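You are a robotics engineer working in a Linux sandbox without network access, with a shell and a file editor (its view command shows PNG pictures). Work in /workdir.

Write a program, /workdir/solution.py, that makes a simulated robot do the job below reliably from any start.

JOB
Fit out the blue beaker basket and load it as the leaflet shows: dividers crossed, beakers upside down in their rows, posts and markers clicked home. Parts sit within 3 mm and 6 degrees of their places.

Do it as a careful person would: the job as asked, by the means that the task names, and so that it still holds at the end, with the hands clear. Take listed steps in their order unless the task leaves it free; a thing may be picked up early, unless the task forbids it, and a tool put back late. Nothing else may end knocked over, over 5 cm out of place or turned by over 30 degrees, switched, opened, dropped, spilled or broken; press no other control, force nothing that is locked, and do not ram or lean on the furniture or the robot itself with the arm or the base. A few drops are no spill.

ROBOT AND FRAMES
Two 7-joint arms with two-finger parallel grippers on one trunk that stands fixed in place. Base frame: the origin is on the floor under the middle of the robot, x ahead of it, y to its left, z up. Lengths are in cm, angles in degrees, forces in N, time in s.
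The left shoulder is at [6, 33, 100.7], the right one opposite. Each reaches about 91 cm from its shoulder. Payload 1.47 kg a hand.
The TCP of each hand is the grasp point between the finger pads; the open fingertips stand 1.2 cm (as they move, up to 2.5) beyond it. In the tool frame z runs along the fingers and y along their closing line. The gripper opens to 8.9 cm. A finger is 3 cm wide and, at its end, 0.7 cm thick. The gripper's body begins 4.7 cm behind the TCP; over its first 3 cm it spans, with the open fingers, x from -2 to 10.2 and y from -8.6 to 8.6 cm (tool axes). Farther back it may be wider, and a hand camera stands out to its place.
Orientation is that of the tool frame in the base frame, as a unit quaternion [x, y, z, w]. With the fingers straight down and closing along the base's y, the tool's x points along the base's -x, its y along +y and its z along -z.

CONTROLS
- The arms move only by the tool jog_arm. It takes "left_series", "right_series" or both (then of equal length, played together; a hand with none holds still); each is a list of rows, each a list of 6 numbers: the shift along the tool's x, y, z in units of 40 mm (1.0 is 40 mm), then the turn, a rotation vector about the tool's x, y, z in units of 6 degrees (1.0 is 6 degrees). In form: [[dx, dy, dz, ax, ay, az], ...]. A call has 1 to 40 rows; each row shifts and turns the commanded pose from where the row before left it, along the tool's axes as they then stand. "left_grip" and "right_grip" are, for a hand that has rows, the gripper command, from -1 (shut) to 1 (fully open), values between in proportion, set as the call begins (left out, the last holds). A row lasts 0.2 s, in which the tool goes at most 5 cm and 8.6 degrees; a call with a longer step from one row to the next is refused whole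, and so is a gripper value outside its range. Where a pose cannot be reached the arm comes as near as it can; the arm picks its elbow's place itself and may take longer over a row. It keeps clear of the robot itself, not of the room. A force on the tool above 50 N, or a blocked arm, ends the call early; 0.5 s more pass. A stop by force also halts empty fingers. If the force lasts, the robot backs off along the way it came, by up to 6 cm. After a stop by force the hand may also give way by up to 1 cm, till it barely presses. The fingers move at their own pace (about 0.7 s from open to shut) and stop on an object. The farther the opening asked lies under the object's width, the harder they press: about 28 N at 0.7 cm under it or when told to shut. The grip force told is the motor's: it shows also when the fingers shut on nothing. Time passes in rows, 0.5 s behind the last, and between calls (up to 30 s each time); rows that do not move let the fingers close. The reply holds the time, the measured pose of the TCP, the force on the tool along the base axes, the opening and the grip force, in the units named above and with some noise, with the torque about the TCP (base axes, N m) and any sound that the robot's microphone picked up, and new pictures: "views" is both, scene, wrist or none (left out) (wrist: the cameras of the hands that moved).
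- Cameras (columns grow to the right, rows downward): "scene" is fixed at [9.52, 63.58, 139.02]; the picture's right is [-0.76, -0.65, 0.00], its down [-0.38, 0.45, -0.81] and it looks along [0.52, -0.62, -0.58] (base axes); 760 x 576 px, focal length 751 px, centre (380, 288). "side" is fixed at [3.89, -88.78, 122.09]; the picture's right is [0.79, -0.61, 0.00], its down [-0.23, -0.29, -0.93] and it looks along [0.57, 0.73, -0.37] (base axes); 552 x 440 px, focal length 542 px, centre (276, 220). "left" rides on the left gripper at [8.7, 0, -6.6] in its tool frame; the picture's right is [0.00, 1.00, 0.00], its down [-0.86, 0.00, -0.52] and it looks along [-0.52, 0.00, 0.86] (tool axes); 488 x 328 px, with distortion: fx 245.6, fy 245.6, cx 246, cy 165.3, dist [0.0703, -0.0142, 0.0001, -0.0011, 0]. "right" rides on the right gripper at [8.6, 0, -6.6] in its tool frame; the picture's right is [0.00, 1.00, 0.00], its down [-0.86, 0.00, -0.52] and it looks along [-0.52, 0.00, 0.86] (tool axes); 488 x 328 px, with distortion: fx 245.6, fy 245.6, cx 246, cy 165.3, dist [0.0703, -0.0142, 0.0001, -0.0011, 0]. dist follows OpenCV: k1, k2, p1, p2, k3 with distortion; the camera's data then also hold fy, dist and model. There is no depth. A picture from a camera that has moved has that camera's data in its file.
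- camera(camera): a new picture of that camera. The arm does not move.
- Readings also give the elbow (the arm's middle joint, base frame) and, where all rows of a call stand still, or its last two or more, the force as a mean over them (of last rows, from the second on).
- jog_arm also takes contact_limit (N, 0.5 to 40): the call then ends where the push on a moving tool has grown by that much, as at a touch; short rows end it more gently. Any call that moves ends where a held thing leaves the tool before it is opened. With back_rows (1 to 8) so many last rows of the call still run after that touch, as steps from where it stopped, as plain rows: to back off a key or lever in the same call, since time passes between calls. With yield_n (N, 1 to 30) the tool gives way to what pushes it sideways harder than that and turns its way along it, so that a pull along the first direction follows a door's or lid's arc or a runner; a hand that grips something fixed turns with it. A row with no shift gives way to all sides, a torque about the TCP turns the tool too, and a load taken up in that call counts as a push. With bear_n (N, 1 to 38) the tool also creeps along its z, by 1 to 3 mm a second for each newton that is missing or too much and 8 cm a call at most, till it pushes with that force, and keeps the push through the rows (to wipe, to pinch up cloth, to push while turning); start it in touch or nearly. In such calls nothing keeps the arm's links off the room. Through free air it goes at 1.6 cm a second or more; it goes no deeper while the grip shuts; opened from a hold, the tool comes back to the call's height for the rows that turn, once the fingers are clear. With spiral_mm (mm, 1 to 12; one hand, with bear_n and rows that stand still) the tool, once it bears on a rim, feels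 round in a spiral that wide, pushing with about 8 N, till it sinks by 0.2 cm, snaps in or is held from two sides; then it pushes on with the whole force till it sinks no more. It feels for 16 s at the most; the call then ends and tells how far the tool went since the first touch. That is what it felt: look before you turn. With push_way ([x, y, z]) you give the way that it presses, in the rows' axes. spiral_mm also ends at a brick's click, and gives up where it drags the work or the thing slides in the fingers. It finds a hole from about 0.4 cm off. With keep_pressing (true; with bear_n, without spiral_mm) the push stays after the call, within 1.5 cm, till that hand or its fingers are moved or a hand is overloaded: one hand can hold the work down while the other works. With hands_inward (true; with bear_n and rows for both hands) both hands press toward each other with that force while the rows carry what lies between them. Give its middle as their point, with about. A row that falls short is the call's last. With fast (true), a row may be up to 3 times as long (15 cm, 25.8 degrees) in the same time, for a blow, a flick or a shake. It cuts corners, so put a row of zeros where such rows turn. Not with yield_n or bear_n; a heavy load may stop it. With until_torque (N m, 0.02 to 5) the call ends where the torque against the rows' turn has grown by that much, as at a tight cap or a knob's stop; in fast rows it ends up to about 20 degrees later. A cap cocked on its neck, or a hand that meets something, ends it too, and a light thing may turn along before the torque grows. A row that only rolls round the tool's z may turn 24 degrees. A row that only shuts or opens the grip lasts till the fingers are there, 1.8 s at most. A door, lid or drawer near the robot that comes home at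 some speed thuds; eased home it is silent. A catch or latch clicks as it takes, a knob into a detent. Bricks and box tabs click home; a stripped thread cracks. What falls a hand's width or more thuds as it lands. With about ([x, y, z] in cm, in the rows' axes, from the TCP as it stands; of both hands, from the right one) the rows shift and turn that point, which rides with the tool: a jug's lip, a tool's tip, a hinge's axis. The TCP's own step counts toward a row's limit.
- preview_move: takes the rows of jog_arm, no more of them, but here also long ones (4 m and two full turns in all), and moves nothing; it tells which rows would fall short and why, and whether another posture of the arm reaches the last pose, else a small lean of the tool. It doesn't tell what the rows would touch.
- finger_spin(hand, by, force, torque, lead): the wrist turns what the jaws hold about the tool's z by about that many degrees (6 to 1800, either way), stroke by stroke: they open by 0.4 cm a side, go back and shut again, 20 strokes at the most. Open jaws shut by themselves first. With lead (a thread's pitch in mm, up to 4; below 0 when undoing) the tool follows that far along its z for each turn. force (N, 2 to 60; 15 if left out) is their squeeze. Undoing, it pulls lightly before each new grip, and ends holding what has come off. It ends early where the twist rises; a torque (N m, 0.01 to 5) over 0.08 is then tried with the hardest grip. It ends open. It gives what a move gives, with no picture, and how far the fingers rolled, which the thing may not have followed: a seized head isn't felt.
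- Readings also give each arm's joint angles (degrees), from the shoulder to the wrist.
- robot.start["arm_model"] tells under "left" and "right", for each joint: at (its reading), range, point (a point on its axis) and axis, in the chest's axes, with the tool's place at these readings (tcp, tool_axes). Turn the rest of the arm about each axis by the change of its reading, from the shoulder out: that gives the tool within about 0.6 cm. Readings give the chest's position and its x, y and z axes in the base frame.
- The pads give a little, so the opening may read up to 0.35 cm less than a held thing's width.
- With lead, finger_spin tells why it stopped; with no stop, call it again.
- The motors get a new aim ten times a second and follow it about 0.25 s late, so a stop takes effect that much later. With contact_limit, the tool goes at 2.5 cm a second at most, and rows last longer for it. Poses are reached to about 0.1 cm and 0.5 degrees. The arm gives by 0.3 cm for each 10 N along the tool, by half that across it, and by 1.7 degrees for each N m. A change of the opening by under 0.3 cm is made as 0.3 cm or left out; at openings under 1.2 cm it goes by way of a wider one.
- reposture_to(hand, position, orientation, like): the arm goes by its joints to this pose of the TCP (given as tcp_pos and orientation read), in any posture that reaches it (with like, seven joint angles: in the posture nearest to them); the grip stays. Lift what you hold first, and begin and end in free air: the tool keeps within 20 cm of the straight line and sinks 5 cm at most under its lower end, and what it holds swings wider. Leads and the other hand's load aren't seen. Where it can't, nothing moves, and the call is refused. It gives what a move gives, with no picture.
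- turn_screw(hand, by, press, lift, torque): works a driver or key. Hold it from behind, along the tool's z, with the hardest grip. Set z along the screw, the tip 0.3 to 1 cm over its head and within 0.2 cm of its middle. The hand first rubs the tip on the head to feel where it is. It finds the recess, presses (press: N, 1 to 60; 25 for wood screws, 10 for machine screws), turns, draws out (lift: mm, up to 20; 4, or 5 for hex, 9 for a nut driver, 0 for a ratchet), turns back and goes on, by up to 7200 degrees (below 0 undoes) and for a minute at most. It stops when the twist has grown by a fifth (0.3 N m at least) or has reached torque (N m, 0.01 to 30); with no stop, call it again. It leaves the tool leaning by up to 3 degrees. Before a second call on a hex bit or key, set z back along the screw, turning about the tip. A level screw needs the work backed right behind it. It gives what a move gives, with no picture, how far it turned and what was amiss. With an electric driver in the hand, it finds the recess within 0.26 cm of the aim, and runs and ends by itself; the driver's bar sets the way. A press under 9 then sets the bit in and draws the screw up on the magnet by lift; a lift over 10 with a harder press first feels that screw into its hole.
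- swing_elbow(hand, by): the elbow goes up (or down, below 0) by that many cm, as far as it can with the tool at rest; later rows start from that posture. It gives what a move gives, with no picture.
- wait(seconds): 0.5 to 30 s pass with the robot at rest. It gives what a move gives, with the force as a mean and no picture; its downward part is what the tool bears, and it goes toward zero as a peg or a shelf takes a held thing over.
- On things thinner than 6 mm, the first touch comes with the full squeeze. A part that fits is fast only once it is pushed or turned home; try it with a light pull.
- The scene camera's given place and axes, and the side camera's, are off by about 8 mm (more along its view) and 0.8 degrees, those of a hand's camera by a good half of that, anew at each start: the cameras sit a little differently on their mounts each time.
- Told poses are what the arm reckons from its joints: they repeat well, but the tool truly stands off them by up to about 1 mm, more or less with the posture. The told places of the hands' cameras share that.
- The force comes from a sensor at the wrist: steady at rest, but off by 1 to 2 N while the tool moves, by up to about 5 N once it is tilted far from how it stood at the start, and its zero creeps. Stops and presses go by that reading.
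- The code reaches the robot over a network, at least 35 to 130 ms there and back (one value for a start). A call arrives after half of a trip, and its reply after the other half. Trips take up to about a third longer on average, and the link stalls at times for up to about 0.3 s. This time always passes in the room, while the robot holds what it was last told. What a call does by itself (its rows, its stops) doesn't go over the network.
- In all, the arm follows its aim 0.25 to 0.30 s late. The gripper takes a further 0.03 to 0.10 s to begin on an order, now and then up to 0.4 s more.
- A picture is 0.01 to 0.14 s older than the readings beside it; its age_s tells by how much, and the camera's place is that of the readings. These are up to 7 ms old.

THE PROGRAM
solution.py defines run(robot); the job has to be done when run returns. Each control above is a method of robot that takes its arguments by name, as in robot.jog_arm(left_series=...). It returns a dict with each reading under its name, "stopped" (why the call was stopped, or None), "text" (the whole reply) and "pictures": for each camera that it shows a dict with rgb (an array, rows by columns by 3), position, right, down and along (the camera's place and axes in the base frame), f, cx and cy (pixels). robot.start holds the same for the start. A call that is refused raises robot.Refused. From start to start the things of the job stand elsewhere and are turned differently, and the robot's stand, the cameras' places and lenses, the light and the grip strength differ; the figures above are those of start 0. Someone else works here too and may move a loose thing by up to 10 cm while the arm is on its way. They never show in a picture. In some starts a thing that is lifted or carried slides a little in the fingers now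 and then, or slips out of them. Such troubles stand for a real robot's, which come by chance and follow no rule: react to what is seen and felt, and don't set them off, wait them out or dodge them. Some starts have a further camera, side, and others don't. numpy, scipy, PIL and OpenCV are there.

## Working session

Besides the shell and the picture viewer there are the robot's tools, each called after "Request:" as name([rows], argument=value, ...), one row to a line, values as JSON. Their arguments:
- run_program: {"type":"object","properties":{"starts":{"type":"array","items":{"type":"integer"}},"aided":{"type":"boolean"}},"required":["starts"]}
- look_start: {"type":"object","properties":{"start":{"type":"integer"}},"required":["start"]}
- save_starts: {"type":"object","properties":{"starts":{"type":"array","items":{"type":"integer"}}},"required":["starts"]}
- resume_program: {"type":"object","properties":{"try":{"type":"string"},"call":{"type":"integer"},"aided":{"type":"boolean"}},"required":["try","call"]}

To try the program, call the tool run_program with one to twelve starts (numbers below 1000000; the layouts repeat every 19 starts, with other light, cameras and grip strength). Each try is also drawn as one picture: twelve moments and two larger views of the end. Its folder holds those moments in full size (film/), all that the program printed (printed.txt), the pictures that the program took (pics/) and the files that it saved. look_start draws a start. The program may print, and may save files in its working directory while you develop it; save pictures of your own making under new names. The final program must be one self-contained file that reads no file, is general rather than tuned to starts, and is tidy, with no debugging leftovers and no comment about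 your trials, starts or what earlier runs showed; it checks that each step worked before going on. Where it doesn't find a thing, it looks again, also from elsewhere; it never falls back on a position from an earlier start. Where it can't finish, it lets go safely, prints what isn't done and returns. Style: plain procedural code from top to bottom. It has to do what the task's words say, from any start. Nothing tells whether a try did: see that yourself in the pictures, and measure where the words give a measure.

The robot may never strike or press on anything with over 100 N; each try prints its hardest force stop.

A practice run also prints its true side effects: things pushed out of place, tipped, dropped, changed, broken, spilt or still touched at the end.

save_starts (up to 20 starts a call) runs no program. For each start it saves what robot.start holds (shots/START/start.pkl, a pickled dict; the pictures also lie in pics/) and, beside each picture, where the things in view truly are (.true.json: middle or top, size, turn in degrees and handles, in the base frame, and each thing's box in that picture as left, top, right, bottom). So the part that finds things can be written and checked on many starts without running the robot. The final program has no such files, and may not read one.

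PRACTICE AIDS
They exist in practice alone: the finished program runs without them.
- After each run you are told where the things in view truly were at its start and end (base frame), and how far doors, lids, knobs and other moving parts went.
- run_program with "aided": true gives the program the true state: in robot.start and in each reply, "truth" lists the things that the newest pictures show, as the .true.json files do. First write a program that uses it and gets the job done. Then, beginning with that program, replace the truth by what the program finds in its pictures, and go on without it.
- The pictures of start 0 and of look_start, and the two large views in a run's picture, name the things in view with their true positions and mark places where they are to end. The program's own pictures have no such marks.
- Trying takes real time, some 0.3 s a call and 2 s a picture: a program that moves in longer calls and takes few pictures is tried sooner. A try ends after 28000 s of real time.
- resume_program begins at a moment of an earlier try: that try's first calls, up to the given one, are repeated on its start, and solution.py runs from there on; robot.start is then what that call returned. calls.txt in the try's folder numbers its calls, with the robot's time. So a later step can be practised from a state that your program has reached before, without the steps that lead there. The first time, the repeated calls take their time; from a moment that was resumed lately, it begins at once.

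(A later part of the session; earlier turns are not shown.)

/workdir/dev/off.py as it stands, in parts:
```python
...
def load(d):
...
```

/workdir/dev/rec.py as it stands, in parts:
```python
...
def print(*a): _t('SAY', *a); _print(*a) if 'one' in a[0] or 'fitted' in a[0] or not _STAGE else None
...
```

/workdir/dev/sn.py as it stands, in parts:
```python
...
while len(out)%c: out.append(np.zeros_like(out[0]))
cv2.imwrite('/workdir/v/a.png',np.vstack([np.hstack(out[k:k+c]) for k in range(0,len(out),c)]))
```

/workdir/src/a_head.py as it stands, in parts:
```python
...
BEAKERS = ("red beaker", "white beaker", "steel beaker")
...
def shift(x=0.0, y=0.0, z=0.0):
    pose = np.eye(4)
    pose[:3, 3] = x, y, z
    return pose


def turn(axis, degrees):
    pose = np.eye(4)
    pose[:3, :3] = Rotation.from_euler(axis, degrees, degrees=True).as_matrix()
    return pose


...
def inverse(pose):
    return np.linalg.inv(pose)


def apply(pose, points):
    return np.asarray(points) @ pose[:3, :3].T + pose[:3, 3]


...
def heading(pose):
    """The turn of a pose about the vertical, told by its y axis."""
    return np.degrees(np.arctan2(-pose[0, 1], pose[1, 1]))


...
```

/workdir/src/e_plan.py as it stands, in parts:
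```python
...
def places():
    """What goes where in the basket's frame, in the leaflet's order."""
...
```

Request:
run_program(starts=[76,31,36,39,43,44], aided=true)

```text
start 76: the program ran to its end; ended at 847 s after 534 calls; force stops 0; side effects: none; picture: runs/017_start76/film.png
truly, at the start (base frame, cm): beaker basket middle [61.8, -5.0, 76.2], turned -90.0 degrees; yellow divider middle [57.8, -38.5, 77.3], turned -85.0 degrees; white divider middle [53.9, -38.9, 77.3], turned -85.0 degrees; yellow divider middle [49.9, -39.2, 77.3], turned -85.0 degrees; white divider middle [45.9, -39.6, 77.3], turned -85.0 degrees; red beaker middle [66.9, 24.0, 79.2], turned 90.0 degrees; red beaker middle [57.7, 32.5, 79.2], turned 90.0 degrees; red beaker middle [76.0, 15.4, 79.2], turned 90.0 degrees; white beaker middle [57.6, 15.5, 78.7], turned 90.0 degrees; white beaker middle [76.1, 32.4, 78.7], turned 90.0 degrees; white beaker middle [66.9, 32.5, 78.7], turned 90.0 degrees; steel beaker middle [76.1, 23.9, 78.2], turned 90.0 degrees; steel beaker middle [66.8, 15.5, 78.2], turned 90.0 degrees; steel beaker middle [57.7, 24.0, 78.2], turned 90.0 degrees; stacking post middle [47.5, 35.2, 79.1], turned 85.0 degrees; stacking post middle [47.1, 31.0, 79.1], turned 85.0 degrees
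truly, at the end (base frame, cm): beaker basket middle [62.4, -5.1, 76.2], turned -90.0 degrees; yellow divider middle [62.7, -9.1, 77.2], turned 0.0 degrees; white divider middle [66.7, -5.2, 77.2], turned -90.0 degrees; yellow divider middle [62.7, -1.2, 77.2], turned 0.0 degrees; white divider middle [58.7, -5.1, 77.2], turned -90.0 degrees; red beaker middle [70.8, -5.3, 79.3], turned 69.0 degrees; red beaker middle [70.9, 2.9, 79.3], turned 59.0 degrees; red beaker middle [70.7, -13.3, 79.3], turned 70.0 degrees; white beaker middle [62.6, -13.1, 78.8], turned 69.0 degrees; white beaker middle [62.7, 2.9, 78.8], turned 59.0 degrees; white beaker middle [62.6, -5.1, 78.8], turned 59.0 degrees; steel beaker middle [54.7, 3.0, 78.3], turned 95.0 degrees; steel beaker middle [54.6, -13.0, 78.3], turned 58.0 degrees; steel beaker middle [54.6, -5.1, 78.3], turned 60.0 degrees; stacking post middle [49.6, 8.1, 80.5], turned 56.0 degrees; stacking post middle [49.5, -18.2, 80.5], turned 34.0 degrees
The basket is fitted out and loaded.
err mm 1001221221210--10
cpu 51 real 819 pics 76

start 31: the program ran to its end; ended at 837 s after 518 calls; force stops 0; side effects: none; picture: runs/017_start31/film.png
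truly, at the start (base frame, cm): beaker basket middle [61.8, -5.0, 76.2], turned -90.0 degrees; yellow divider middle [58.4, -36.8, 77.3], turned -74.0 degrees; white divider middle [54.5, -37.9, 77.3], turned -74.0 degrees; yellow divider middle [50.7, -39.1, 77.3], turned -74.0 degrees; white divider middle [46.8, -40.2, 77.3], turned -74.0 degrees; red beaker middle [67.6, 24.5, 79.2], turned 90.0 degrees; red beaker middle [58.4, 33.0, 79.2], turned 90.0 degrees; red beaker middle [76.8, 16.0, 79.2], turned 90.0 degrees; white beaker middle [58.4, 16.0, 78.7], turned 90.0 degrees; white beaker middle [76.8, 33.0, 78.7], turned 90.0 degrees; white beaker middle [67.6, 33.0, 78.7], turned 90.0 degrees; steel beaker middle [76.8, 24.5, 78.2], turned 90.0 degrees; steel beaker middle [67.6, 16.0, 78.2], turned 90.0 degrees; steel beaker middle [58.4, 24.5, 78.2], turned 90.0 degrees; stacking post middle [47.7, 34.4, 79.1], turned 94.0 degrees; stacking post middle [48.0, 30.2, 79.1], turned 94.0 degrees
truly, at the end (base frame, cm): beaker basket middle [61.9, -4.9, 76.2], turned -89.0 degrees; yellow divider middle [62.3, -9.0, 77.2], turned 1.0 degrees; white divider middle [66.2, -4.9, 77.2], turned -89.0 degrees; yellow divider middle [62.2, -1.0, 77.2], turned 1.0 degrees; white divider middle [58.2, -5.0, 77.2], turned -89.0 degrees; red beaker middle [70.4, -12.9, 79.3], turned 61.0 degrees; red beaker middle [70.3, -4.8, 79.3], turned 61.0 degrees; red beaker middle [70.2, 3.2, 79.3], turned 80.0 degrees; white beaker middle [62.5, -12.9, 78.8], turned 61.0 degrees; white beaker middle [62.1, 3.2, 78.8], turned 61.0 degrees; white beaker middle [62.2, -4.9, 78.8], turned 60.0 degrees; steel beaker middle [54.1, 3.1, 78.3], turned 71.0 degrees; steel beaker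 middle [54.2, -13.1, 78.3], turned 61.0 degrees; steel beaker middle [54.2, -5.0, 78.3], turned 61.0 degrees; stacking post middle [49.0, 8.1, 80.5], turned 65.0 degrees; stacking post middle [49.2, -18.2, 80.5], turned 44.0 degrees
The basket is fitted out and loaded.
err mm 1111111111001--11
cpu 53 real 796 pics 72

start 36: the program ran to its end; ended at 975 s after 592 calls; force stops 0; side effects: none; picture: runs/017_start36/film.png
truly, at the start (base frame, cm): beaker basket middle [61.8, -5.0, 76.2], turned -90.0 degrees; yellow divider middle [59.2, -40.9, 77.3], turned -90.0 degrees; white divider middle [55.2, -40.9, 77.3], turned -90.0 degrees; yellow divider middle [51.2, -40.9, 77.3], turned -90.0 degrees; white divider middle [47.2, -40.9, 77.3], turned -90.0 degrees; red beaker middle [66.6, 23.8, 79.2], turned 92.0 degrees; red beaker middle [57.1, 32.0, 79.2], turned 92.0 degrees; red beaker middle [76.1, 15.6, 79.2], turned 92.0 degrees; white beaker middle [57.7, 15.0, 78.7], turned 92.0 degrees; white beaker middle [75.5, 32.6, 78.7], turned 92.0 degrees; white beaker middle [66.3, 32.3, 78.7], turned 92.0 degrees; steel beaker middle [75.8, 24.1, 78.2], turned 92.0 degrees; steel beaker middle [66.9, 15.3, 78.2], turned 92.0 degrees; steel beaker middle [57.4, 23.5, 78.2], turned 92.0 degrees; stacking post middle [47.7, 34.5, 79.1], turned 90.0 degrees; stacking post middle [47.7, 30.3, 79.1], turned 90.0 degrees
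truly, at the end (base frame, cm): beaker basket middle [62.3, -5.5, 76.2], turned -90.0 degrees; yellow divider middle [62.6, -9.4, 77.2], turned 0.0 degrees; white divider middle [66.6, -5.5, 77.2], turned -90.0 degrees; yellow divider middle [62.6, -1.4, 77.2], turned 0.0 degrees; white divider middle [58.6, -5.5, 77.2], turned -90.0 degrees; red beaker middle [70.7, -5.5, 79.3], turned 72.0 degrees; red beaker middle [70.6, 2.6, 79.3], turned 62.0 degrees; red beaker middle [70.5, -13.5, 79.3], turned 73.0 degrees; white beaker middle [62.5, -13.6, 78.8], turned 72.0 degrees; white beaker middle [62.7, 2.6, 78.8], turned 62.0 degrees; white beaker middle [62.6, -5.4, 78.8], turned 63.0 degrees; steel beaker middle [54.5, 2.6, 78.3], turned 72.0 degrees; steel beaker middle [54.5, -13.6, 78.3], turned 62.0 degrees; steel beaker middle [54.5, -5.5, 78.3], turned 62.0 degrees; stacking post middle [49.4, 7.7, 80.5], turned 59.0 degrees; stacking post middle [49.4, -18.6, 80.5], turned 39.0 degrees
The basket is fitted out and loaded.
err mm 1011201211111--11
cpu 95 real 931 pics 83

start 39: the program ran to its end; ended at 752 s after 488 calls; force stops 0; side effects: none; picture: runs/017_start39/film.png
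truly, at the start (base frame, cm): beaker basket middle [56.8, 0.0, 76.2], turned -90.0 degrees; yellow divider middle [52.8, -33.5, 77.3], turned -75.0 degrees; white divider middle [48.9, -34.5, 77.3], turned -75.0 degrees; yellow divider middle [45.1, -35.5, 77.3], turned -75.0 degrees; white divider middle [41.2, -36.6, 77.3], turned -75.0 degrees; red beaker middle [61.6, 28.9, 79.2], turned 88.0 degrees; red beaker middle [52.6, 37.6, 79.2], turned 88.0 degrees; red beaker middle [70.5, 20.1, 79.2], turned 88.0 degrees; white beaker middle [52.1, 20.6, 78.7], turned 88.0 degrees; white beaker middle [71.0, 37.1, 78.7], turned 88.0 degrees; white beaker middle [61.8, 37.4, 78.7], turned 88.0 degrees; steel beaker middle [70.8, 28.6, 78.2], turned 88.0 degrees; steel beaker middle [61.3, 20.4, 78.2], turned 88.0 degrees; steel beaker middle [52.4, 29.1, 78.2], turned 88.0 degrees; stacking post middle [42.7, 39.5, 79.1], turned 90.0 degrees; stacking post middle [42.7, 35.3, 79.1], turned 90.0 degrees
truly, at the end (base frame, cm): beaker basket middle [56.6, -0.1, 76.2], turned -90.0 degrees; yellow divider middle [57.0, -4.1, 77.2], turned 0.0 degrees; white divider middle [60.9, -0.1, 77.2], turned -90.0 degrees; yellow divider middle [57.0, 3.9, 77.2], turned 0.0 degrees; white divider middle [53.0, -0.1, 77.2], turned -90.0 degrees; red beaker middle [65.0, 0.0, 79.3], turned 59.0 degrees; red beaker middle [64.8, 8.0, 79.3], turned 58.0 degrees; red beaker middle [65.0, -7.9, 79.3], turned 69.0 degrees; white beaker middle [56.9, -8.1, 78.8], turned 70.0 degrees; white beaker middle [56.9, 8.0, 78.8], turned 59.0 degrees; white beaker middle [56.9, 0.0, 78.8], turned 49.0 degrees; steel beaker middle [48.8, 8.0, 78.3], turned 63.0 degrees; steel beaker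 middle [48.9, -8.1, 78.3], turned 55.0 degrees; steel beaker middle [48.9, -0.1, 78.3], turned 63.0 degrees; stacking post middle [43.7, 13.0, 80.5], turned 50.0 degrees; stacking post middle [43.8, -13.3, 80.5], turned 39.0 degrees
The basket is fitted out and loaded.
err mm 1000312111101--11
cpu 51 real 748 pics 66

start 43: the program ran to its end; ended at 876 s after 559 calls; force stops 0; side effects: none; picture: runs/017_start43/film.png
truly, at the start (base frame, cm): beaker basket middle [55.3, -9.6, 76.2], turned -89.0 degrees; yellow divider middle [53.7, -44.1, 77.3], turned -75.0 degrees; white divider middle [49.8, -45.1, 77.3], turned -75.0 degrees; yellow divider middle [46.0, -46.1, 77.3], turned -75.0 degrees; white divider middle [42.1, -47.1, 77.3], turned -75.0 degrees; red beaker middle [62.7, 19.4, 79.2], turned 90.0 degrees; red beaker middle [53.5, 27.8, 79.2], turned 90.0 degrees; red beaker middle [72.0, 10.9, 79.2], turned 90.0 degrees; white beaker middle [53.6, 10.8, 78.7], turned 90.0 degrees; white beaker middle [71.9, 27.9, 78.7], turned 90.0 degrees; white beaker middle [62.7, 27.9, 78.7], turned 90.0 degrees; steel beaker middle [71.9, 19.4, 78.2], turned 90.0 degrees; steel beaker middle [62.8, 10.9, 78.2], turned 90.0 degrees; steel beaker middle [53.5, 19.3, 78.2], turned 90.0 degrees; stacking post middle [43.4, 29.5, 79.1], turned 88.0 degrees; stacking post middle [43.3, 25.3, 79.1], turned 88.0 degrees
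truly, at the end (base frame, cm): beaker basket middle [55.4, -9.7, 76.2], turned -88.0 degrees; yellow divider middle [55.8, -13.7, 77.2], turned 2.0 degrees; white divider middle [59.7, -9.6, 77.2], turned -89.0 degrees; yellow divider middle [55.6, -5.7, 77.2], turned 1.0 degrees; white divider middle [51.7, -9.8, 77.2], turned -88.0 degrees; red beaker middle [63.9, -17.6, 79.3], turned 62.0 degrees; red beaker middle [63.7, -9.5, 79.3], turned 63.0 degrees; red beaker middle [63.5, -1.5, 79.3], turned 70.0 degrees; white beaker middle [55.9, -17.7, 78.8], turned 63.0 degrees; white beaker middle [55.5, -1.6, 78.8], turned 62.0 degrees; white beaker middle [55.7, -9.7, 78.8], turned 53.0 degrees; steel beaker middle [47.4, -1.8, 78.3], turned 62.0 degrees; steel beaker middle [47.8, -17.9, 78.3], turned 63.0 degrees; steel beaker middle [47.7, -9.9, 78.3], turned 62.0 degrees; stacking post middle [42.2, 3.1, 80.5], turned 50.0 degrees; stacking post middle [42.9, -23.2, 80.5], turned 40.0 degrees
red beaker: not where it was seen
The basket is fitted out and loaded.
err mm 1110211111211--21
cpu 53 real 813 pics 78

start 44: the program ran to its end; ended at 784 s after 521 calls; force stops 0; side effects: none; picture: runs/017_start44/film.png
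truly, at the start (base frame, cm): beaker basket middle [53.0, 0.9, 76.2], turned -90.0 degrees; yellow divider middle [50.2, -36.7, 77.3], turned -86.0 degrees; white divider middle [46.2, -37.0, 77.3], turned -86.0 degrees; yellow divider middle [42.2, -37.3, 77.3], turned -86.0 degrees; white divider middle [38.2, -37.6, 77.3], turned -86.0 degrees; red beaker middle [57.6, 29.5, 79.2], turned 90.0 degrees; red beaker middle [48.4, 38.0, 79.2], turned 90.0 degrees; red beaker middle [66.8, 21.0, 79.2], turned 90.0 degrees; white beaker middle [48.4, 21.0, 78.7], turned 90.0 degrees; white beaker middle [66.8, 38.0, 78.7], turned 90.0 degrees; white beaker middle [57.6, 38.0, 78.7], turned 90.0 degrees; steel beaker middle [66.8, 29.5, 78.2], turned 90.0 degrees; steel beaker middle [57.6, 21.0, 78.2], turned 90.0 degrees; steel beaker middle [48.4, 29.5, 78.2], turned 90.0 degrees; stacking post middle [38.3, 40.6, 79.1], turned 85.0 degrees; stacking post middle [38.0, 36.4, 79.1], turned 85.0 degrees
truly, at the end (base frame, cm): beaker basket middle [53.1, 1.2, 76.2], turned -90.0 degrees; yellow divider middle [53.5, -2.8, 77.2], turned 0.0 degrees; white divider middle [57.5, 1.2, 77.2], turned -90.0 degrees; yellow divider middle [53.4, 5.2, 77.2], turned 0.0 degrees; white divider middle [49.5, 1.1, 77.2], turned -90.0 degrees; red beaker middle [61.5, -6.8, 79.3], turned 61.0 degrees; red beaker middle [61.4, 1.2, 79.3], turned 51.0 degrees; red beaker middle [61.5, 9.5, 79.3], turned 80.0 degrees; white beaker middle [53.5, -6.8, 78.8], turned 72.0 degrees; white beaker middle [53.4, 9.1, 78.8], turned 61.0 degrees; white beaker middle [53.4, 1.2, 78.8], turned 50.0 degrees; steel beaker middle [45.4, 9.1, 78.3], turned 71.0 degrees; steel beaker middle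 [45.5, -7.0, 78.3], turned 61.0 degrees; steel beaker middle [45.4, 1.2, 78.3], turned 62.0 degrees; stacking post middle [40.2, 14.2, 80.5], turned 46.0 degrees; stacking post middle [40.4, -12.1, 80.5], turned 26.0 degrees
The basket is fitted out and loaded.
err mm 0100102112202--22
cpu 48 real 760 pics 72
```

```bash
cd /workdir && cat > dev/ends.py <<'EOF'
import sys,glob,cv2,numpy as np
ims=[]
for d in sorted(glob.glob('/workdir/runs/%s_*'%sys.argv[1])):
    im=cv2.imread(d+'/film.png'); print(d,im.shape)
    f=sorted(glob.glob(d+'/film/*.png'))[-1]; e=cv2.imread(f); print(e.shape)
    cv2.putText(e,d.split('_')[-1],(5,20),0,.7,(0,255,255),2); ims.append(e)
c=3
while len(ims)%c: ims.append(np.zeros_like(ims[0]))
cv2.imwrite('/workdir/v/a.png',np.vstack([np.hstack(ims[k:k+c]) for k in range(0,len(ims),c)]))
EOF
python dev/ends.py 017
```

```text
/workdir/runs/017_start31 (1000, 1280, 3)
(400, 640, 3)
/workdir/runs/017_start36 (1000, 1280, 3)
(400, 640, 3)
/workdir/runs/017_start39 (1000, 1280, 3)
(400, 640, 3)
/workdir/runs/017_start43 (1000, 1280, 3)
(400, 640, 3)
/workdir/runs/017_start44 (1000, 1280, 3)
(400, 640, 3)
/workdir/runs/017_start76 (1000, 1280, 3)
(400, 640, 3)
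```

View /workdir/runs/017_start36/film.png

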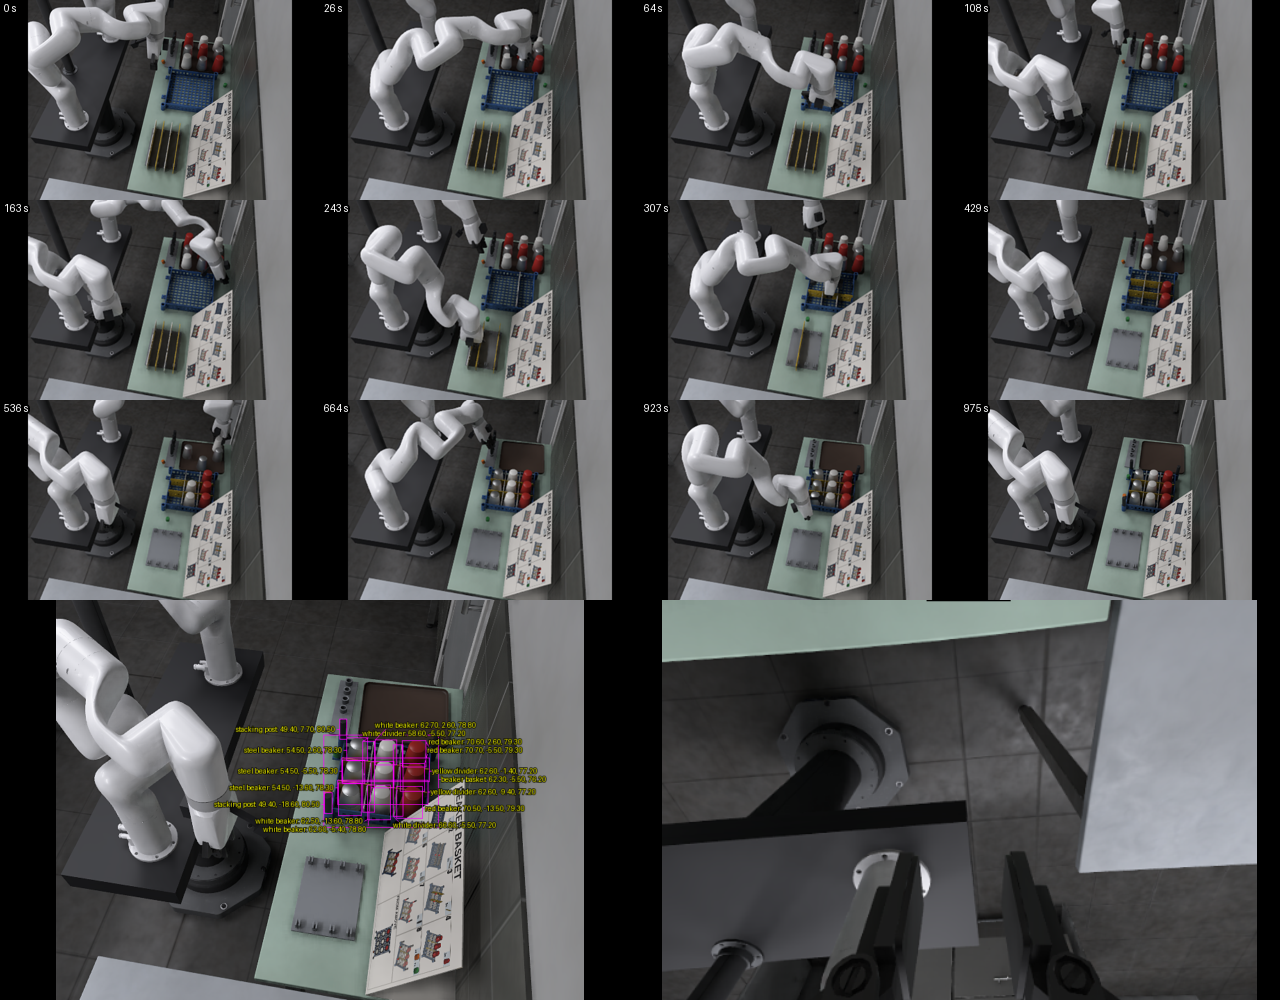

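```bash
cd /workdir && cat > dev/ends.py <<'EOF'
import sys,glob,cv2,numpy as np
# last front views (left camera overview) of each run of a batch
ims=[]
for d in sorted(glob.glob('/workdir/runs/%s_*'%sys.argv[1])):
    fs=sorted(glob.glob(d+'/pics/*left*.png'))
    e=cv2.imread(fs[-2])[::-1,::-1]; e=cv2.resize(e,None,fx=1.3,fy=1.3,interpolation=cv2.INTER_CUBIC)
    e=np.clip(255*(e/255.)**.75,0,255).astype(np.uint8)
    cv2.putText(e,d.split('_')[-1],(5,20),0,.7,(0,255,255),2); ims.append(e)
c=3
while len(ims)%c: ims.append(np.zeros_like(ims[0]))
cv2.imwrite('/workdir/v/a.png',np.vstack([np.hstack(ims[k:k+c]) for k in range(0,len(ims),c)]))
EOF
python dev/ends.py 017; for r in 76 31 36 39 43 44; do echo == $r; grep -c "SEAT False" runs/017_start$r/trace.txt; grep "SAY\|TROUBLE\|NO VIEW\|  travel\|FORGET" runs/017_start$r/trace.txt | cut -c1-160; done
```

```text
== 76
7
[534 847s] SAY The basket is fitted out and loaded.
== 31
4
[518 837s] SAY The basket is fitted out and loaded.
== 36
8
[43 68s]  FORGET survey orange marker [43.6 15.1 75.4]
[592 974s] SAY The basket is fitted out and loaded.
== 39
0
[488 752s] SAY The basket is fitted out and loaded.
== 43
2
[192 292s]  TROUBLE take not where it was seen
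[192 292s] SAY red beaker: not where it was seen
[192 292s]  FORGET recover red beaker [72.  10.7 79.2]
[225 368s]   NO VIEW left (array([72.  , 10.71, 73.98]), 36, 135, 0)
[559 876s] SAY The basket is fitted out and loaded.
== 44
4
[521 784s] SAY The basket is fitted out and loaded.
```

View /workdir/v/a.png

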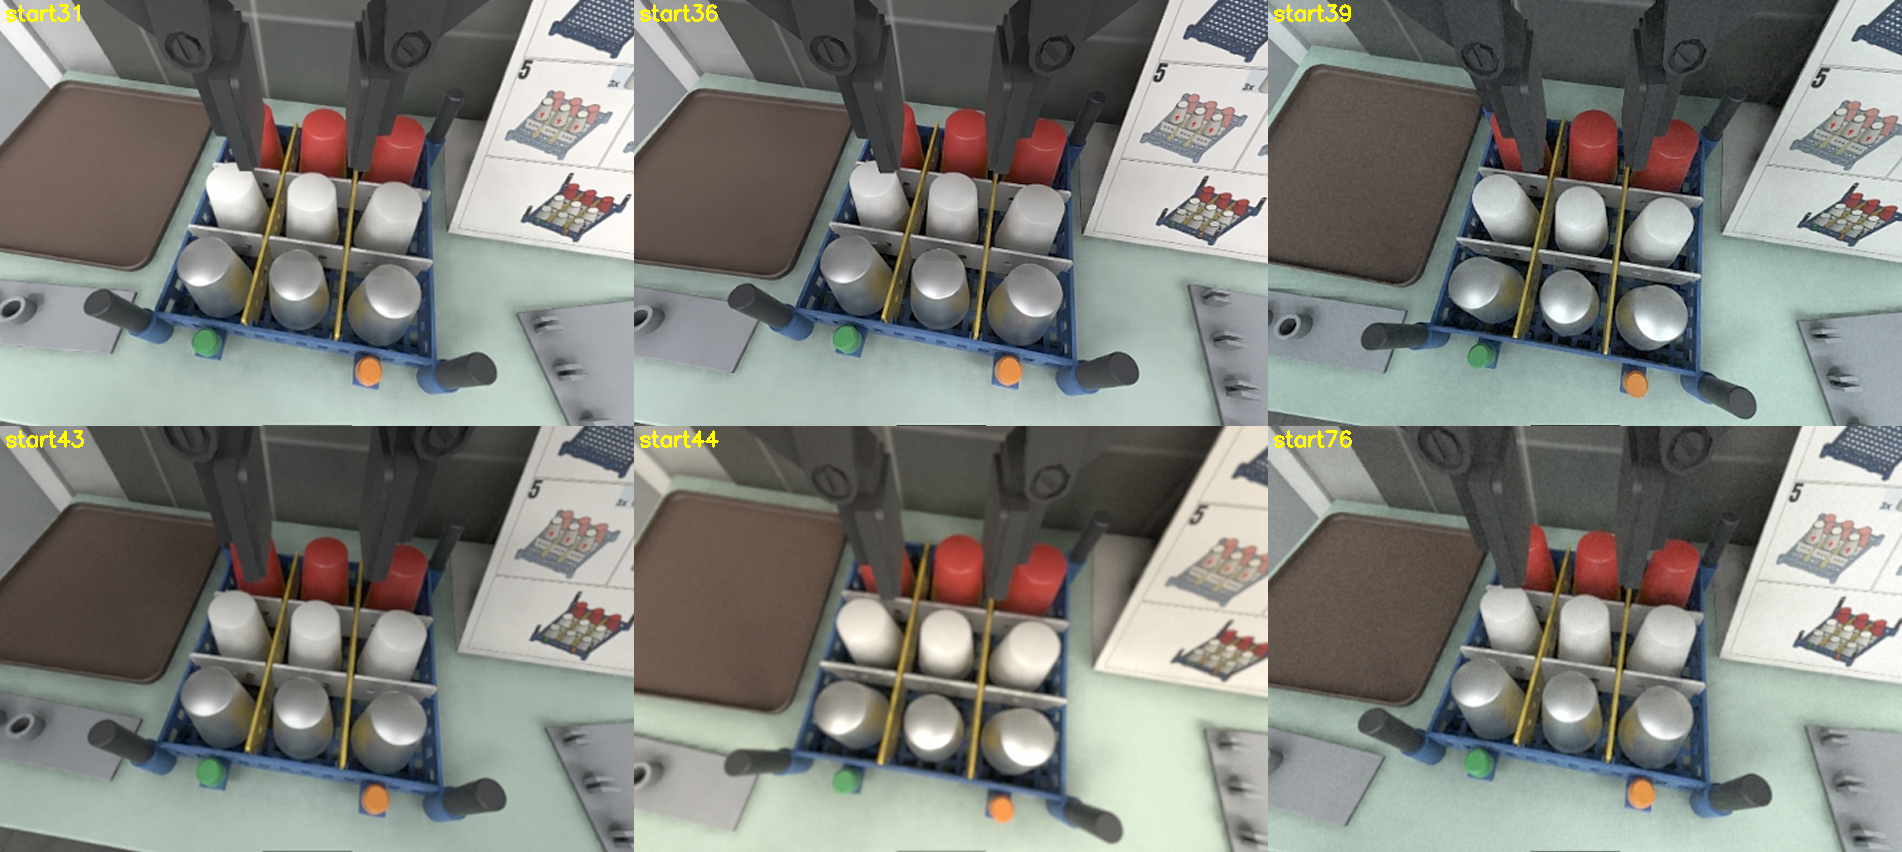

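```bash
cd /workdir && cat > dev/u22.py <<'EOF'
exec(open('dev/off2.py').read())
import itertools
PL=[p for p in places() if p['kind'] in BEAKERS]
def frame(e):
    T=e['truth'] or []; B=[t for t in T if t['name']=='beaker basket']
    if not B: return None
    b=[p for k,p,*_ in e['things'] if k=='basket'][0]
    return shift(*B[0]['centre'][:2],74)@turn('z',heading(b))@shift(.35), b
for run in sys.argv[1:]:
  for d in sorted(glob.glob('runs/%s*'%run)):
    s,l,sn=pickle.load(open(d+'/log.pkl','rb')); print(d)
    first={}; 
    for i,e in enumerate(sn):
        if e['who']=='finish' and i+1<len(sn):
            e2=dict(sn[i+1]); e2['truth']=e['truth']; f=frame(e2)
            if f is None: continue
            for k,p in enumerate(PL):
                c=[apply(inverse(f[0]),t['centre'])[:2]-p['pose'][:2,3] for t in e['truth'] if t['name']==p['kind']]
                c=[x for x in c if np.linalg.norm(x)<1.5]
                o=[apply(inverse(f[1]),q[:3,3])[:2]-p['pose'][:2,3] for kk,q,*_ in e2['things'] if kk==p['kind']]
                o=[x for x in o if np.linalg.norm(x)<1.5]
                if c and k not in first: first[k]=(c[0],o[0] if o else np.zeros(2)+9)
    e=dict(sn[-1]); e['truth']=sum([x['truth'] or [] for x in sn[-4:]],[]); f=frame(e)
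    out=[]
    for k,p in enumerate(PL):
        c=[apply(inverse(f[0]),t['centre'])[:2]-p['pose'][:2,3] for t in e['truth'] if t['name']==p['kind']]
        c=[x for x in c if np.linalg.norm(x)<1.5]
        if c and k in first: out.append('%+.0f%+.0f(%+.0f%+.0f)>%+.0f%+.0f=%.1f'%(*(first[k][0]*10),*(first[k][1]*10),*(c[0]*10),np.linalg.norm(c[0])*10))
    print('  ',' '.join(out))
EOF
python dev/u22.py 017 016 015; ls start0/pics shots | head -30; python - <<'EOF'
import json,glob
f=glob.glob('/workdir/shots/*/pics/*left*.true.json')[0]; print(open(f).read()[:1500])
EOF
```

```text
runs/017_start31
   -1-0(+1-0)>+0-0=0.4 -1+0(-1+1)>+0+0=0.1 -0-0(+0-0)>-0-0=0.4 +1+0(+1+1)>+2+0=1.7 -0+1(-0-0)>-1-0=0.5 -1+0(-1+0)>-1+0=0.8 -2+0(-0-0)>-1-1=1.1 -1+1(+0+0)>-0-0=0.2 -0+1(+0+1)>-0+0=0.3
runs/017_start36
   -2+0(-1+0)>-2+0=2.2 -0-0(+0-1)>-0-0=0.2 -1+0(-1+0)>-1+0=0.9 -1-1(-1-1)>-2-1=1.7 -1+1(-0+1)>-0+1=1.1 +0+1(+1-0)>+1+0=0.8 -0-0(+0-1)>-1-0=1.2 -1-1(-0-1)>-1+0=1.0 -1+1(-0-0)>-1+1=1.1
runs/017_start39
   -1+2(-0+1)>-0+2=2.2 +0+0(+1-1)>+0+1=0.7 -1+1(-1+0)>-2+0=1.7 -1+0(-0-0)>-1+0=1.0 -1+1(-1+0)>-0+1=1.1 -1+0(-0+0)>-0+0=0.5 -1+0(-0-0)>-0+1=0.9 -1+0(+0-1)>+0+0=0.3 -1+1(-0+1)>-1+1=1.1
runs/017_start43
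   -1+0(-1+0)>-1-1=1.8 +0+0(-0+0)>-1-1=1.1 -1+0(-0+0)>-1-1=1.1 -1+0(-1+0)>-1+0=1.0 -1-0(-1+1)>-1-0=0.5 +0+0(+1+1)>-0+0=0.4 -1+1(+0+0)>-1+1=1.7 -0+0(+1+1)>-0+0=0.3 -1+1(-0+1)>-1+1=1.1
runs/017_start44
   -1-0(-1-0)>-1-0=0.8 -1-1(-1-1)>-1-1=1.3 +1+2(+1+1)>+1+2=1.9 -0+1(+0-1)>-0+0=0.5 -1+1(-0-0)>-1-0=0.5 +0-0(-0-1)>+0-2=1.6 +0-1(+1-1)>+0-1=0.8 -0+1(+0+0)>+0+1=0.7 +1+0(+0-0)>+1-1=1.1
runs/017_start76
   -0-1(+0-0)>-1-2=2.5 -0-1(+0-1)>-0-2=2.5 +1+0(+1+0)>+1-1=1.8 +1+1(-1+0)>-2+0=2.0 -1-0(-1+0)>-2-0=1.5 -0-1(-0+0)>-0-1=0.5 -0+1(-0+1)>-1+2=2.4 +0+0(-0-0)>-1+0=1.1 -0+0(-0+0)>+0+1=1.1
runs/016_start57
   -1+2(-0+1)>-2+1=2.5 +0+1(+1+1)>+0+1=0.9 -0+1(-1+0)>-1+0=1.1 -0+1(-0+1)>-0+1=1.5 -0+2(-0+1)>-0+2=2.0 -1+1(-1+1)>-1+1=2.1 -2+2(-1+1)>-2+1=2.5 +0+1(+1-0)>+0+1=1.0 -2+0(-2-0)>-2+0=2.1
runs/016_start64
   -0-1(+0-0)>-1-0=0.9 -0-0(+0+0)>+0+0=0.1 +1+0(+1+0)>+1-0=0.9 -1-1(-1-0)>-1-1=1.5 +0-0(+1+0)>+0-0=0.5 +1-1(+1-1)>+0-1=0.6 -0+1(-0+0)>-1+1=1.6 -1+0(-1+0)>-1+1=1.3 -1-0(+0+0)>-0+0=0.4
runs/016_start67
   -0+1(-1+0)>-1+0=1.4 -1+1(-1+1)>-1+1=1.2 -1+0(+0-1)>-2+0=1.6 -1+0(+0-1)>-1+0=1.0 -2-0(-1+1)>-2-0=1.5 -1+1(-0+1)>-2+0=2.2 -1+0(+0-1)>-0-0=0.4 -1+1(+0+0)>-1+0=1.1 -1+1(+1+1)>-1-0=0.6
runs/016_start87
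   +1+0(+1+0)>+0+1=0.6 -1-0(+0+0)>-1+0=1.0 -2+0(-1+0)>-2+1=2.2 -1-1(-1-0)>-0+0=0.6 +0+0(+0+1)>+0-0=0.5 -0+0(+2-1)>-1+0=0.8 -1+1(-0+1)>-1+1=1.6 -2+0(-1+0)>-2+1=2.2 -1-1(+0-1)>-0-1=0.7
runs/016_start93
   +1+2(+1+1)>-0+1=1.3 -1+1(-0+1)>-1+1=1.2 -0+1(-0-0)>-1+0=0.8 -0-0(-1-1)>+0+0=0.6 -1+1(-1+1)>-0+1=1.1 -0+0(-1-0)>-1+0=1.3 -1+1(-1+1)>-1+1=1.4 -0+1(-0+0)>-1+1=1.6 -1+0(-0-0)>-1-0=0.8
runs/016_start94
   -1+0(-1-0)>-1+0=1.2 -0-0(-0-0)>-1+1=1.3 -1-1(+0+0)>-2-1=2.0 -1-1(+0-0)>-1-1=0.8 +0-2(+1-1)>-1-2=2.1 -1-1(+0-0)>-2-1=2.4 -0+1(+0+0)>-0-0=0.4 -0-1(+1-1)>-0-1=0.9 -1-0(+0-0)>-1-1=1.6
runs/015_start4
   -1-0(+0+0)>-1-0=0.6 -0-1(+0-0)>-0-1=0.6 -0-0(+0-0)>+1-1=1.2 -0-1(+0-0)>-0-1=0.5 +0-0(+1+0)>+0-0=0.5 +0-1(+0-0)>+1-1=1.2 -1+0(-0+0)>-1+0=0.6 -1+1(-0+0)>+0+1=0.5 -0+0(+0-0)>+1-1=1.1
runs/015_start66
   -1-1(-0-1)>-0-1=0.7 -1-0(-0-0)>-0-0=0.1 -1-1(-1-1)>+0-1=0.6 -2-1(-0-1)>-1+0=0.8 +1+1(+1-0)>+1+1=1.1 +1-1(+1-1)>+2+0=1.7 +0+0(+1+0)>-0+2=1.6 -1+1(+0+0)>+0+2=2.1 +0+1(+1+1)>+1+2=2.0
runs/015_start68
   -0+0(+1+1)>-0+1=1.1 -0-0(+1-0)>-0-0=0.5 +0+0(-0+0)>-1+0=0.6 -2+0(-2+1)>-2+0=2.0 -1-0(-1-0)>-1-0=0.5 +1-1(+1-1)>+1-1=1.1 -0+1(+0+1)>+1+1=1.1 +0+0(+1-1)>+1+0=1.1 +0+2(+0+1)>+0+2=2.0
runs/015_start74
   +0+1(+0+1)>-2+1=1.8 +1+0(+1+1)>+0+0=0.1 +1+0(-0+1)>-0+1=0.6 -0-0(-1-1)>-0-1=0.7 +0+1(-0+1)>-0+1=1.0 -1+1(-2+0)>-2+0=1.8 -1+0(-1+0)>-2+0=1.9 +0+0(+0+0)>-0-0=0.3 -0-1(-0-0)>-0+0=0.3
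runs/015_start75
   +0+1(+0+1)>-1-0=1.1 -0+0(+0+1)>-0+0=0.0 -1+0(+1+1)>-1-0=1.1 +0-1(+1-1)>+1-0=0.7 -1-1(+0-0)>-0-1=1.1 -0-1(-5+0)>+0+1=0.7 -0-0(+1-0)>+0-1=0.5 -1-1(-0+1)>-1-1=1.4 +1-0(+0+0)>+1-1=1.1
runs/015_start8
   +1+0(+1-1)>-0+0=0.4 -1+1(-0-0)>-1+1=1.2 -1+1(-0+0)>-1+1=1.3 -1+0(-0-0)>-1+0=1.0 -0+1(+0+0)>-0+1=1.1 -0+0(+0-1)>-0-1=0.5 -0+1(+0-0)>-0+1=0.9 +0+0(+1-0)>+0+0=0.4 -1+1(-0+0)>-1+1=1.1
shots:
0
1
10
11
12
13
14
15
16
17
18
2
3
4
5
6
7
8
9

start0/pics:
000_left.json
000_left.png
000_right.json
000_right.png
000_scene.json
000_scene.png
000_side.json
000_side.png
{"time_s": 0.0, "things": [{"name": "beaker basket", "centre": [51.8, 5.0, 76.2], "size": [28.7, 29.4, 4.5], "yaw": -90.0, "tilt": 0, "foot_top_z": [74.0, 78.5], "box": [-10, 17, 182, 247]}, {"name": "yellow divider", "centre": [47.3, -25.1, 77.3], "size": [24.1, 0.3, 5.4], "yaw": -81.0, "tilt": 0, "foot_top_z": [74.6, 80.0]}, {"name": "white divider", "centre": [43.4, -25.7, 77.3], "size": [24.1, 0.3, 5.4], "yaw": -81.0, "tilt": 0, "foot_top_z": [74.6, 80.0]}, {"name": "yellow divider", "centre": [39.4, -26.3, 77.3], "size": [24.1, 0.3, 5.4], "yaw": -81.0, "tilt": 0, "foot_top_z": [74.6, 80.0]}, {"name": "white divider", "centre": [35.5, -26.9, 77.3], "size": [24.1, 0.3, 5.4], "yaw": -81.0, "tilt": 0, "foot_top_z": [74.6, 80.0]}, {"name": "red beaker", "centre": [57.6, 34.5, 79.2], "size": [6.2, 5.9, 9.5], "yaw": 90.0, "tilt": 180, "foot_top_z": [74.4, 83.9], "box": [255, 165, 302, 240]}, {"name": "red beaker", "centre": [48.4, 43.0, 79.2], "size": [6.2, 5.9, 9.5], "yaw": 90.0, "tilt": 180, "foot_top_z": [74.4, 83.9], "box": [320, 100, 404, 179]}, {"name": "red beaker", "centre": [66.8, 26.0, 79.2], "size": [6.2, 5.9, 9.5], "yaw": 90.0, "tilt": 180, "foot_top_z": [74.4, 83.9], "box": [199, 214, 240, 286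]}, {"name": "white beaker", "centre": [48.4, 26.0, 78.7], "size": [6.2, 5.9, 8.5], "yaw": 90.0, "tilt": 180, "foot_top_z": [74.4, 82.9], "box": [184, 100, 239, 173]}, {"name": "white beaker", "centre": [66.8, 43.0, 78.7], "size": [6.2, 5.9, 8.5], "yaw": 90.0, "tilt": 180, "fo
```

```bash
cd /workdir && n=$(grep -n "WORK post" runs/017_start76/trace.txt | head -1 | cut -d: -f1); sed -n "$n,\$p" runs/017_start76/trace.txt | grep -v " known \|  *pics\? " | cut -c1-190 | head -150
```

```text
[342 536s] WORK post 1
[342 536s] TAKE post right tilt 24->25 yaw -10->-70 w 1.9 cost 4.9(1.2) from [46.8 26.6 79.2] to [ 75.4 -18.3  76.1]
[350 552s]   fit take post q 0.82 [0.05 0.21 0.   0.   0.   0.  ] 
[352 558s]   grip r 1.87 27.8
[360 569s]   fit follow_basket basket q 0.61 [0.02 0.11 0.   0.   0.   0.05] T [0.03 0.06 0.08] tilt 0/0
[360 569s]   fit measure_in_hand post q 0.76 [-0.03 -0.02 -0.01 -0.22  0.54 -0.02] 
[361 572s]   glide lead r 10 STOP err [0.02 0.02 1.99] F [-0.9 -0.9  0.1] w 1.87
[361 572s]  SEAT False off [0.   0.03 2.29] F [-0.9 -0.9  0.1] []
[366 576s]   fit follow_basket basket q 0.62 [ 0.01 -0.02  0.    0.    0.    0.01] T [0.04 0.04 0.08] tilt 0/0
[366 576s]   fit measure_in_hand post q 0.75 [-0.01 -0.    0.02  0.01  0.25  0.  ] 
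[367 579s]   glide lead r 10 STOP err [0.04 0.04 2.05] F [-0.7 -1.  -0.1] w 1.87
[367 579s]  SEAT False off [0.01 0.09 2.34] F [-0.7 -1.  -0.1] []
[372 583s]   fit follow_basket basket q 0.63 [-0.07  0.01  0.    0.    0.    0.17] T [-0.03  0.04  0.08] tilt 0/0
[375 588s]   fit measure_in_hand post q 0.69 [ 0.03 -0.02  0.06 -0.08  0.21 -0.02] 
[376 592s]   glide lead r 10  err [-0.02  0.02 -0.03] F [-0.8 -0.7  0.2] w 1.87
[377 594s]   glide click_home r   err [-0.    0.02  0.4 ] F [-2.4 -1.   5.4] w 1.87
[378 595s]   glide click_home r   err [0.01 0.03 0.84] F [-4.8 -1.6 11.3] w 1.87
[379 597s]   glide click_home r   err [0.08 0.05 1.26] F [-6.8 -2.1 15.7] w 1.87
[380 598s]    ! jog_arm {'heard': 'snap'}
[380 598s]   glide click_home r   err [0.18 0.06 1.58] F [-5.5 -2.5 19.2] w 1.87
[380 598s]  SEAT True off [0.28 0.01 0.09] F [-5.5 -2.5 19.2] ['snap']
[383 602s]  done put None
[383 602s] WORK post 1
[383 602s] TAKE post left tilt 15->15 yaw -40->-50 w 1.9 cost 0.6(0.0) from [46.5 22.5 79.2] to [75.3  8.1 76.1]
[393 615s]   fit take post q 0.86 [ 0.04  0.13  0.    0.    0.   -0.  ] 
[395 620s]   grip l 1.87 27.7
[400 627s]   fit follow_basket basket q 0.67 [ 0.1  -0.02  0.    0.    0.    0.11] T [-0.04  0.03  0.08] tilt 0/0
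[400 627s]   fit measure_in_hand post q 0.77 [-0.03  0.01 -0.    0.09  0.6   0.  ] 
[401 630s]   glide lead l 10 STOP err [-0.08 -0.27  2.2 ] F [-0.3  0.2 -0.3] w 1.87
[401 630s]  SEAT False off [-0.08 -0.3   2.5 ] F [-0.3  0.2 -0.3] []
[404 631s]   fit follow_basket basket q 0.69 [-0.02 -0.03  0.    0.    0.    0.09] T [-0.05  0.    0.08] tilt 0/0
[404 631s]   fit measure_in_hand post q 0.78 [-0.02 -0.01  0.02 -0.08  0.4  -0.  ] 
[405 635s]   glide lead l 10  err [-0.03  0.06 -0.03] F [-0.5  0.2 -0.3] w 1.87
[406 636s]   glide click_home l   err [-0.02  0.04  0.32] F [-0.6  0.6  3.5] w 1.87
[407 638s]   glide click_home l   err [ 0.03 -0.02  0.44] F [-2.7  1.8  8.9] w 1.87
[408 639s]   glide click_home l   err [ 0.07 -0.04  0.88] F [-6.7  3.4 14.7] w 1.87
[409 641s]    ! jog_arm {'heard': 'snap'}
[409 641s]   glide click_home l   err [ 0.12 -0.06  1.18] F [-7.1  3.3 17.9] w 1.87
[409 641s]  SEAT True off [ 0.15 -0.08  0.01] F [-7.1  3.3 17.9] ['snap']
[412 645s]  done put None
[412 645s] WORK post 1
[412 645s] TAKE post left tilt 0->0 yaw -70->-120 w 1.9 cost 0.5(0.0) from [47.1 30.9 79.2] to [ 49.2 -18.3  76.1]
[418 651s]   fit take post q 0.78 [-0.02  0.05  0.    0.    0.    0.  ] T [0.01 0.01 0.07] tilt 0/0
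[420 656s]   grip l 1.87 27.8
[426 666s]   fit follow_basket basket q 0.74 [ 0.2  -0.02  0.    0.    0.   -0.31] T [ 0.05 -0.02  0.08] tilt 0/0
[426 666s]   fit measure_in_hand post q 0.67 [-0.01 -0.   -0.02 -0.05  0.21 -0.  ] T [0.05 0.01 0.09] tilt 0/0
[427 670s]   glide lead l 10  err [-0.07  0.02 -0.08] F [0.  0.2 0. ] w 1.87
[428 671s]   glide click_home l   err [ 0.   -0.04  0.27] F [-1.2  1.8  4.9] w 1.87
[429 673s]   glide click_home l   err [ 0.01 -0.05  0.71] F [-3.   4.6 10.7] w 1.87
[430 674s]   glide click_home l   err [ 0.04 -0.07  1.14] F [-2.5  4.4 15.3] w 1.87
[431 676s]    ! jog_arm {'heard': 'snap'}
[431 676s]   glide click_home l   err [ 0.1  -0.19  1.43] F [-3.3  4.8 18.9] w 1.87
[431 676s]  SEAT True off [ 0.11 -0.24 -0.07] F [-3.3  4.8 18.9] ['snap']
[434 679s]  done put None
[434 679s] WORK post 1
[434 679s] TAKE post left tilt 0->0 yaw -70->-100 w 1.9 cost 0.3(0.0) from [47.5 35.  79.2] to [49.3  8.  76.1]
[440 687s]   fit take post q 0.77 [-0.03  0.03  0.    0.    0.    0.  ] T [ 0.03 -0.03  0.08] tilt 0/0
[442 692s]   grip l 1.87 27.5
[447 699s]   fit follow_basket basket q 0.77 [ 0.04 -0.07  0.    0.    0.    0.44] T [-0.01  0.01  0.08] tilt 0/0
[447 699s]   fit measure_in_hand post q 0.78 [-0.01 -0.01  0.04 -0.15  0.43  0.01] T [0.05 0.01 0.12] tilt 1/1
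[448 702s]   glide lead l 10 STOP err [0.08 0.04 2.  ] F [-0.4 -1.   0.5] w 1.87
[448 702s]  SEAT False off [0.01 0.06 2.3 ] F [-0.4 -1.   0.5] []
[451 703s]   fit follow_basket basket q 0.76 [-0.   -0.01  0.    0.    0.    0.02] T [-0.01  0.    0.08] tilt 0/0
[451 703s]   fit measure_in_hand post q 0.73 [-0.01  0.01  0.01 -0.04  0.28 -0.  ] T [-0.04 -0.04  0.14] tilt 0/1
[452 707s]   glide lead l 10  err [ 0.08  0.14 -0.05] F [ 0.   0.1 -0.1] w 1.87
[453 708s]   glide click_home l   err [0.11 0.09 0.29] F [-2.1  2.1  6.7] w 1.87
[454 710s]   glide click_home l   err [0.12 0.04 0.72] F [-5.1  4.7 15.3] w 1.87
[455 711s]    ! jog_arm {'heard': 'snap'}
[455 711s]   glide click_home l   err [ 0.14 -0.04  1.04] F [-7.2  5.5 22.1] w 1.87
[455 711s]  SEAT True off [ 0.15 -0.   -0.01] F [-7.2  5.5 22.1] ['snap']
[458 715s]  done put None
[458 715s] WORK orange marker 1
[458 715s] TAKE orange marker right tilt 10->10 yaw 20->1 w 2.0 cost 1.9(0.5) from [43.7  3.8 75.3] to [ 48.7 -12.3  77.1]
[467 731s]   fit take orange marker q 0.90 [-0.03  0.04  0.    0.    0.    0.  ] 
[469 736s]   grip r 2.0 27.6
[473 740s]   fit follow_basket basket q 0.84 [ 0.15 -0.04  0.    0.    0.   -0.29] T [0.03 0.06 0.08] tilt 0/0
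[473 740s]   fit measure_in_hand orange marker q 0.79 [-0.01 -0.   -0.05 -0.    0.04 -0.  ] 
[474 744s]   glide lead r 10 STOP err [ 0.24 -0.03  0.61] F [ 0.3 -0.7 -0.1] w 2.0
[474 744s]  SEAT False off [ 0.25 -0.04  0.91] F [ 0.3 -0.7 -0.1] []
[477 746s]   fit follow_basket basket q 0.84 [-0.01 -0.04  0.    0.    0.   -0.07] T [0.02 0.02 0.08] tilt 0/0
[477 746s]   fit measure_in_hand orange marker q 0.76 [-0.   -0.    0.01 -0.01  0.04 -0.01] 
[478 750s]   glide lead r 10 STOP err [0.05 0.01 0.7 ] F [ 0.5 -1.1  0. ] w 2.0
[478 750s]  SEAT False off [0.04 0.   1.  ] F [ 0.5 -1.1  0. ] []
[481 751s]   fit follow_basket basket q 0.85 [-0.11  0.07  0.    0.    0.    0.01] T [0.01 0.08 0.08] tilt 0/0
[484 756s]   fit measure_in_hand orange marker q 0.79 [-0.03  0.    0.01 -0.    0.16  0.  ] 
[485 759s]   glide lead r 10 STOP err [-0.01  0.01  0.8 ] F [ 0.  -1.   0.8] w 2.0
[486 763s]    ! jog_arm {'stopped': 'it sank and bears again, or is held from two sides', 'the right tool went since the first touch': '[0.07, -0.06, -0.9]'}
[487 764s]   glide click_home r   err [0.02 0.03 0.38] F [-2.5 -2.5  9. ] w 2.0
[488 765s]   glide click_home r   err [0.   0.04 0.69] F [-6.  -4.6 16.7] w 2.0
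[489 767s]   glide click_home r   err [0.08 0.03 0.94] F [-6.7 -5.5 20.4] w 2.0
[490 768s]    ! jog_arm {'heard': 'snap'}
[490 768s]   glide click_home r   err [0.14 0.02 1.05] F [-6.8 -5.  21.3] w 1.96
[490 768s]  SEAT True off [ 0.3  -0.04 -0.54] F [-6.8 -5.  21.3] ['snap']
[493 772s]  done put None
[493 772s] WORK green marker 1
[493 772s] TAKE green marker right tilt 9->10 yaw 10->0 w 2.0 cost 1.7(0.5) from [43.4 15.7 75.9] to [48.6  1.7 77.1]
[502 787s]   fit take green marker q 0.87 [-0.17  0.09  0.    0.    0.    0.  ] 
[504 792s]   grip r 2.0 28.1
[508 797s]   fit follow_basket basket q 0.87 [-0.02  0.    0.    0.    0.    0.12] T [-0.01  0.08  0.08] tilt 0/0
[508 797s]   fit measure_in_hand green marker q 0.79 [-0.01  0.   -0.07  0.    0.07  0.01] 
[509 801s]   glide lead r 10 STOP err [0.05 0.06 0.54] F [ 0.2 -0.9  0. ] w 2.0
[510 802s]   glide click_home r   err [-0.02  0.01  0.01] F [ 0.3 -0.8  0.1] w 2.0
[511 804s]   glide click_home r   err [0.01 0.01 0.24] F [-0.8 -2.6  4. ] w 2.0
[512 805s]   glide click_home r   err [0.02 0.02 0.67] F [-3.9 -5.2 11.1] w 2.0
[513 806s]    ! jog_arm {'heard': 'snap'}
[513 806s]   glide click_home r   err [0.19 0.21 1.02] F [-2.2 -4.  15.5] w 2.0
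[513 806s]  SEAT True off [0.27 0.28 0.07] F [-2.2 -4.  15.5] ['snap']
[516 810s]  done put None
[532 840s]   fit follow_basket basket q 0.46 [ 0.13  0.1   0.    0.    0.   -0.59] T [-0.08 -0.02  0.08] tilt 0/0
[534 847s] SAY The basket is fitted out and loaded.
[534 847s] ERR mm 1 0 0 1 2 2 1 2 2 1 2 1 0 - - 1 0
```

```bash
cd /workdir && python - <<'EOF'
import cv2,numpy as np
a=cv2.imread('start0/pics/000_side.png'); b=cv2.imread('start0/pics/000_scene.png'); c=cv2.imread('start0/pics/000_right.png')
print(a.shape,b.shape,c.shape)
cv2.imwrite('v/a.png',cv2.resize(b,None,fx=2,fy=2,interpolation=cv2.INTER_NEAREST))
EOF
cat start0/pics/000_scene.json | head -40; ls pics
```

```text
(440, 552, 3) (576, 760, 3) (328, 488, 3)
{"position": [9.52, 63.58, 139.02], "right": [-0.764, -0.6452, 0.0], "down": [-0.3764, 0.4458, -0.8121], "along": [0.524, -0.6205, -0.5835], "f": 750.6, "cx": 380.0, "cy": 288.0, "age_s": 0.084}
```

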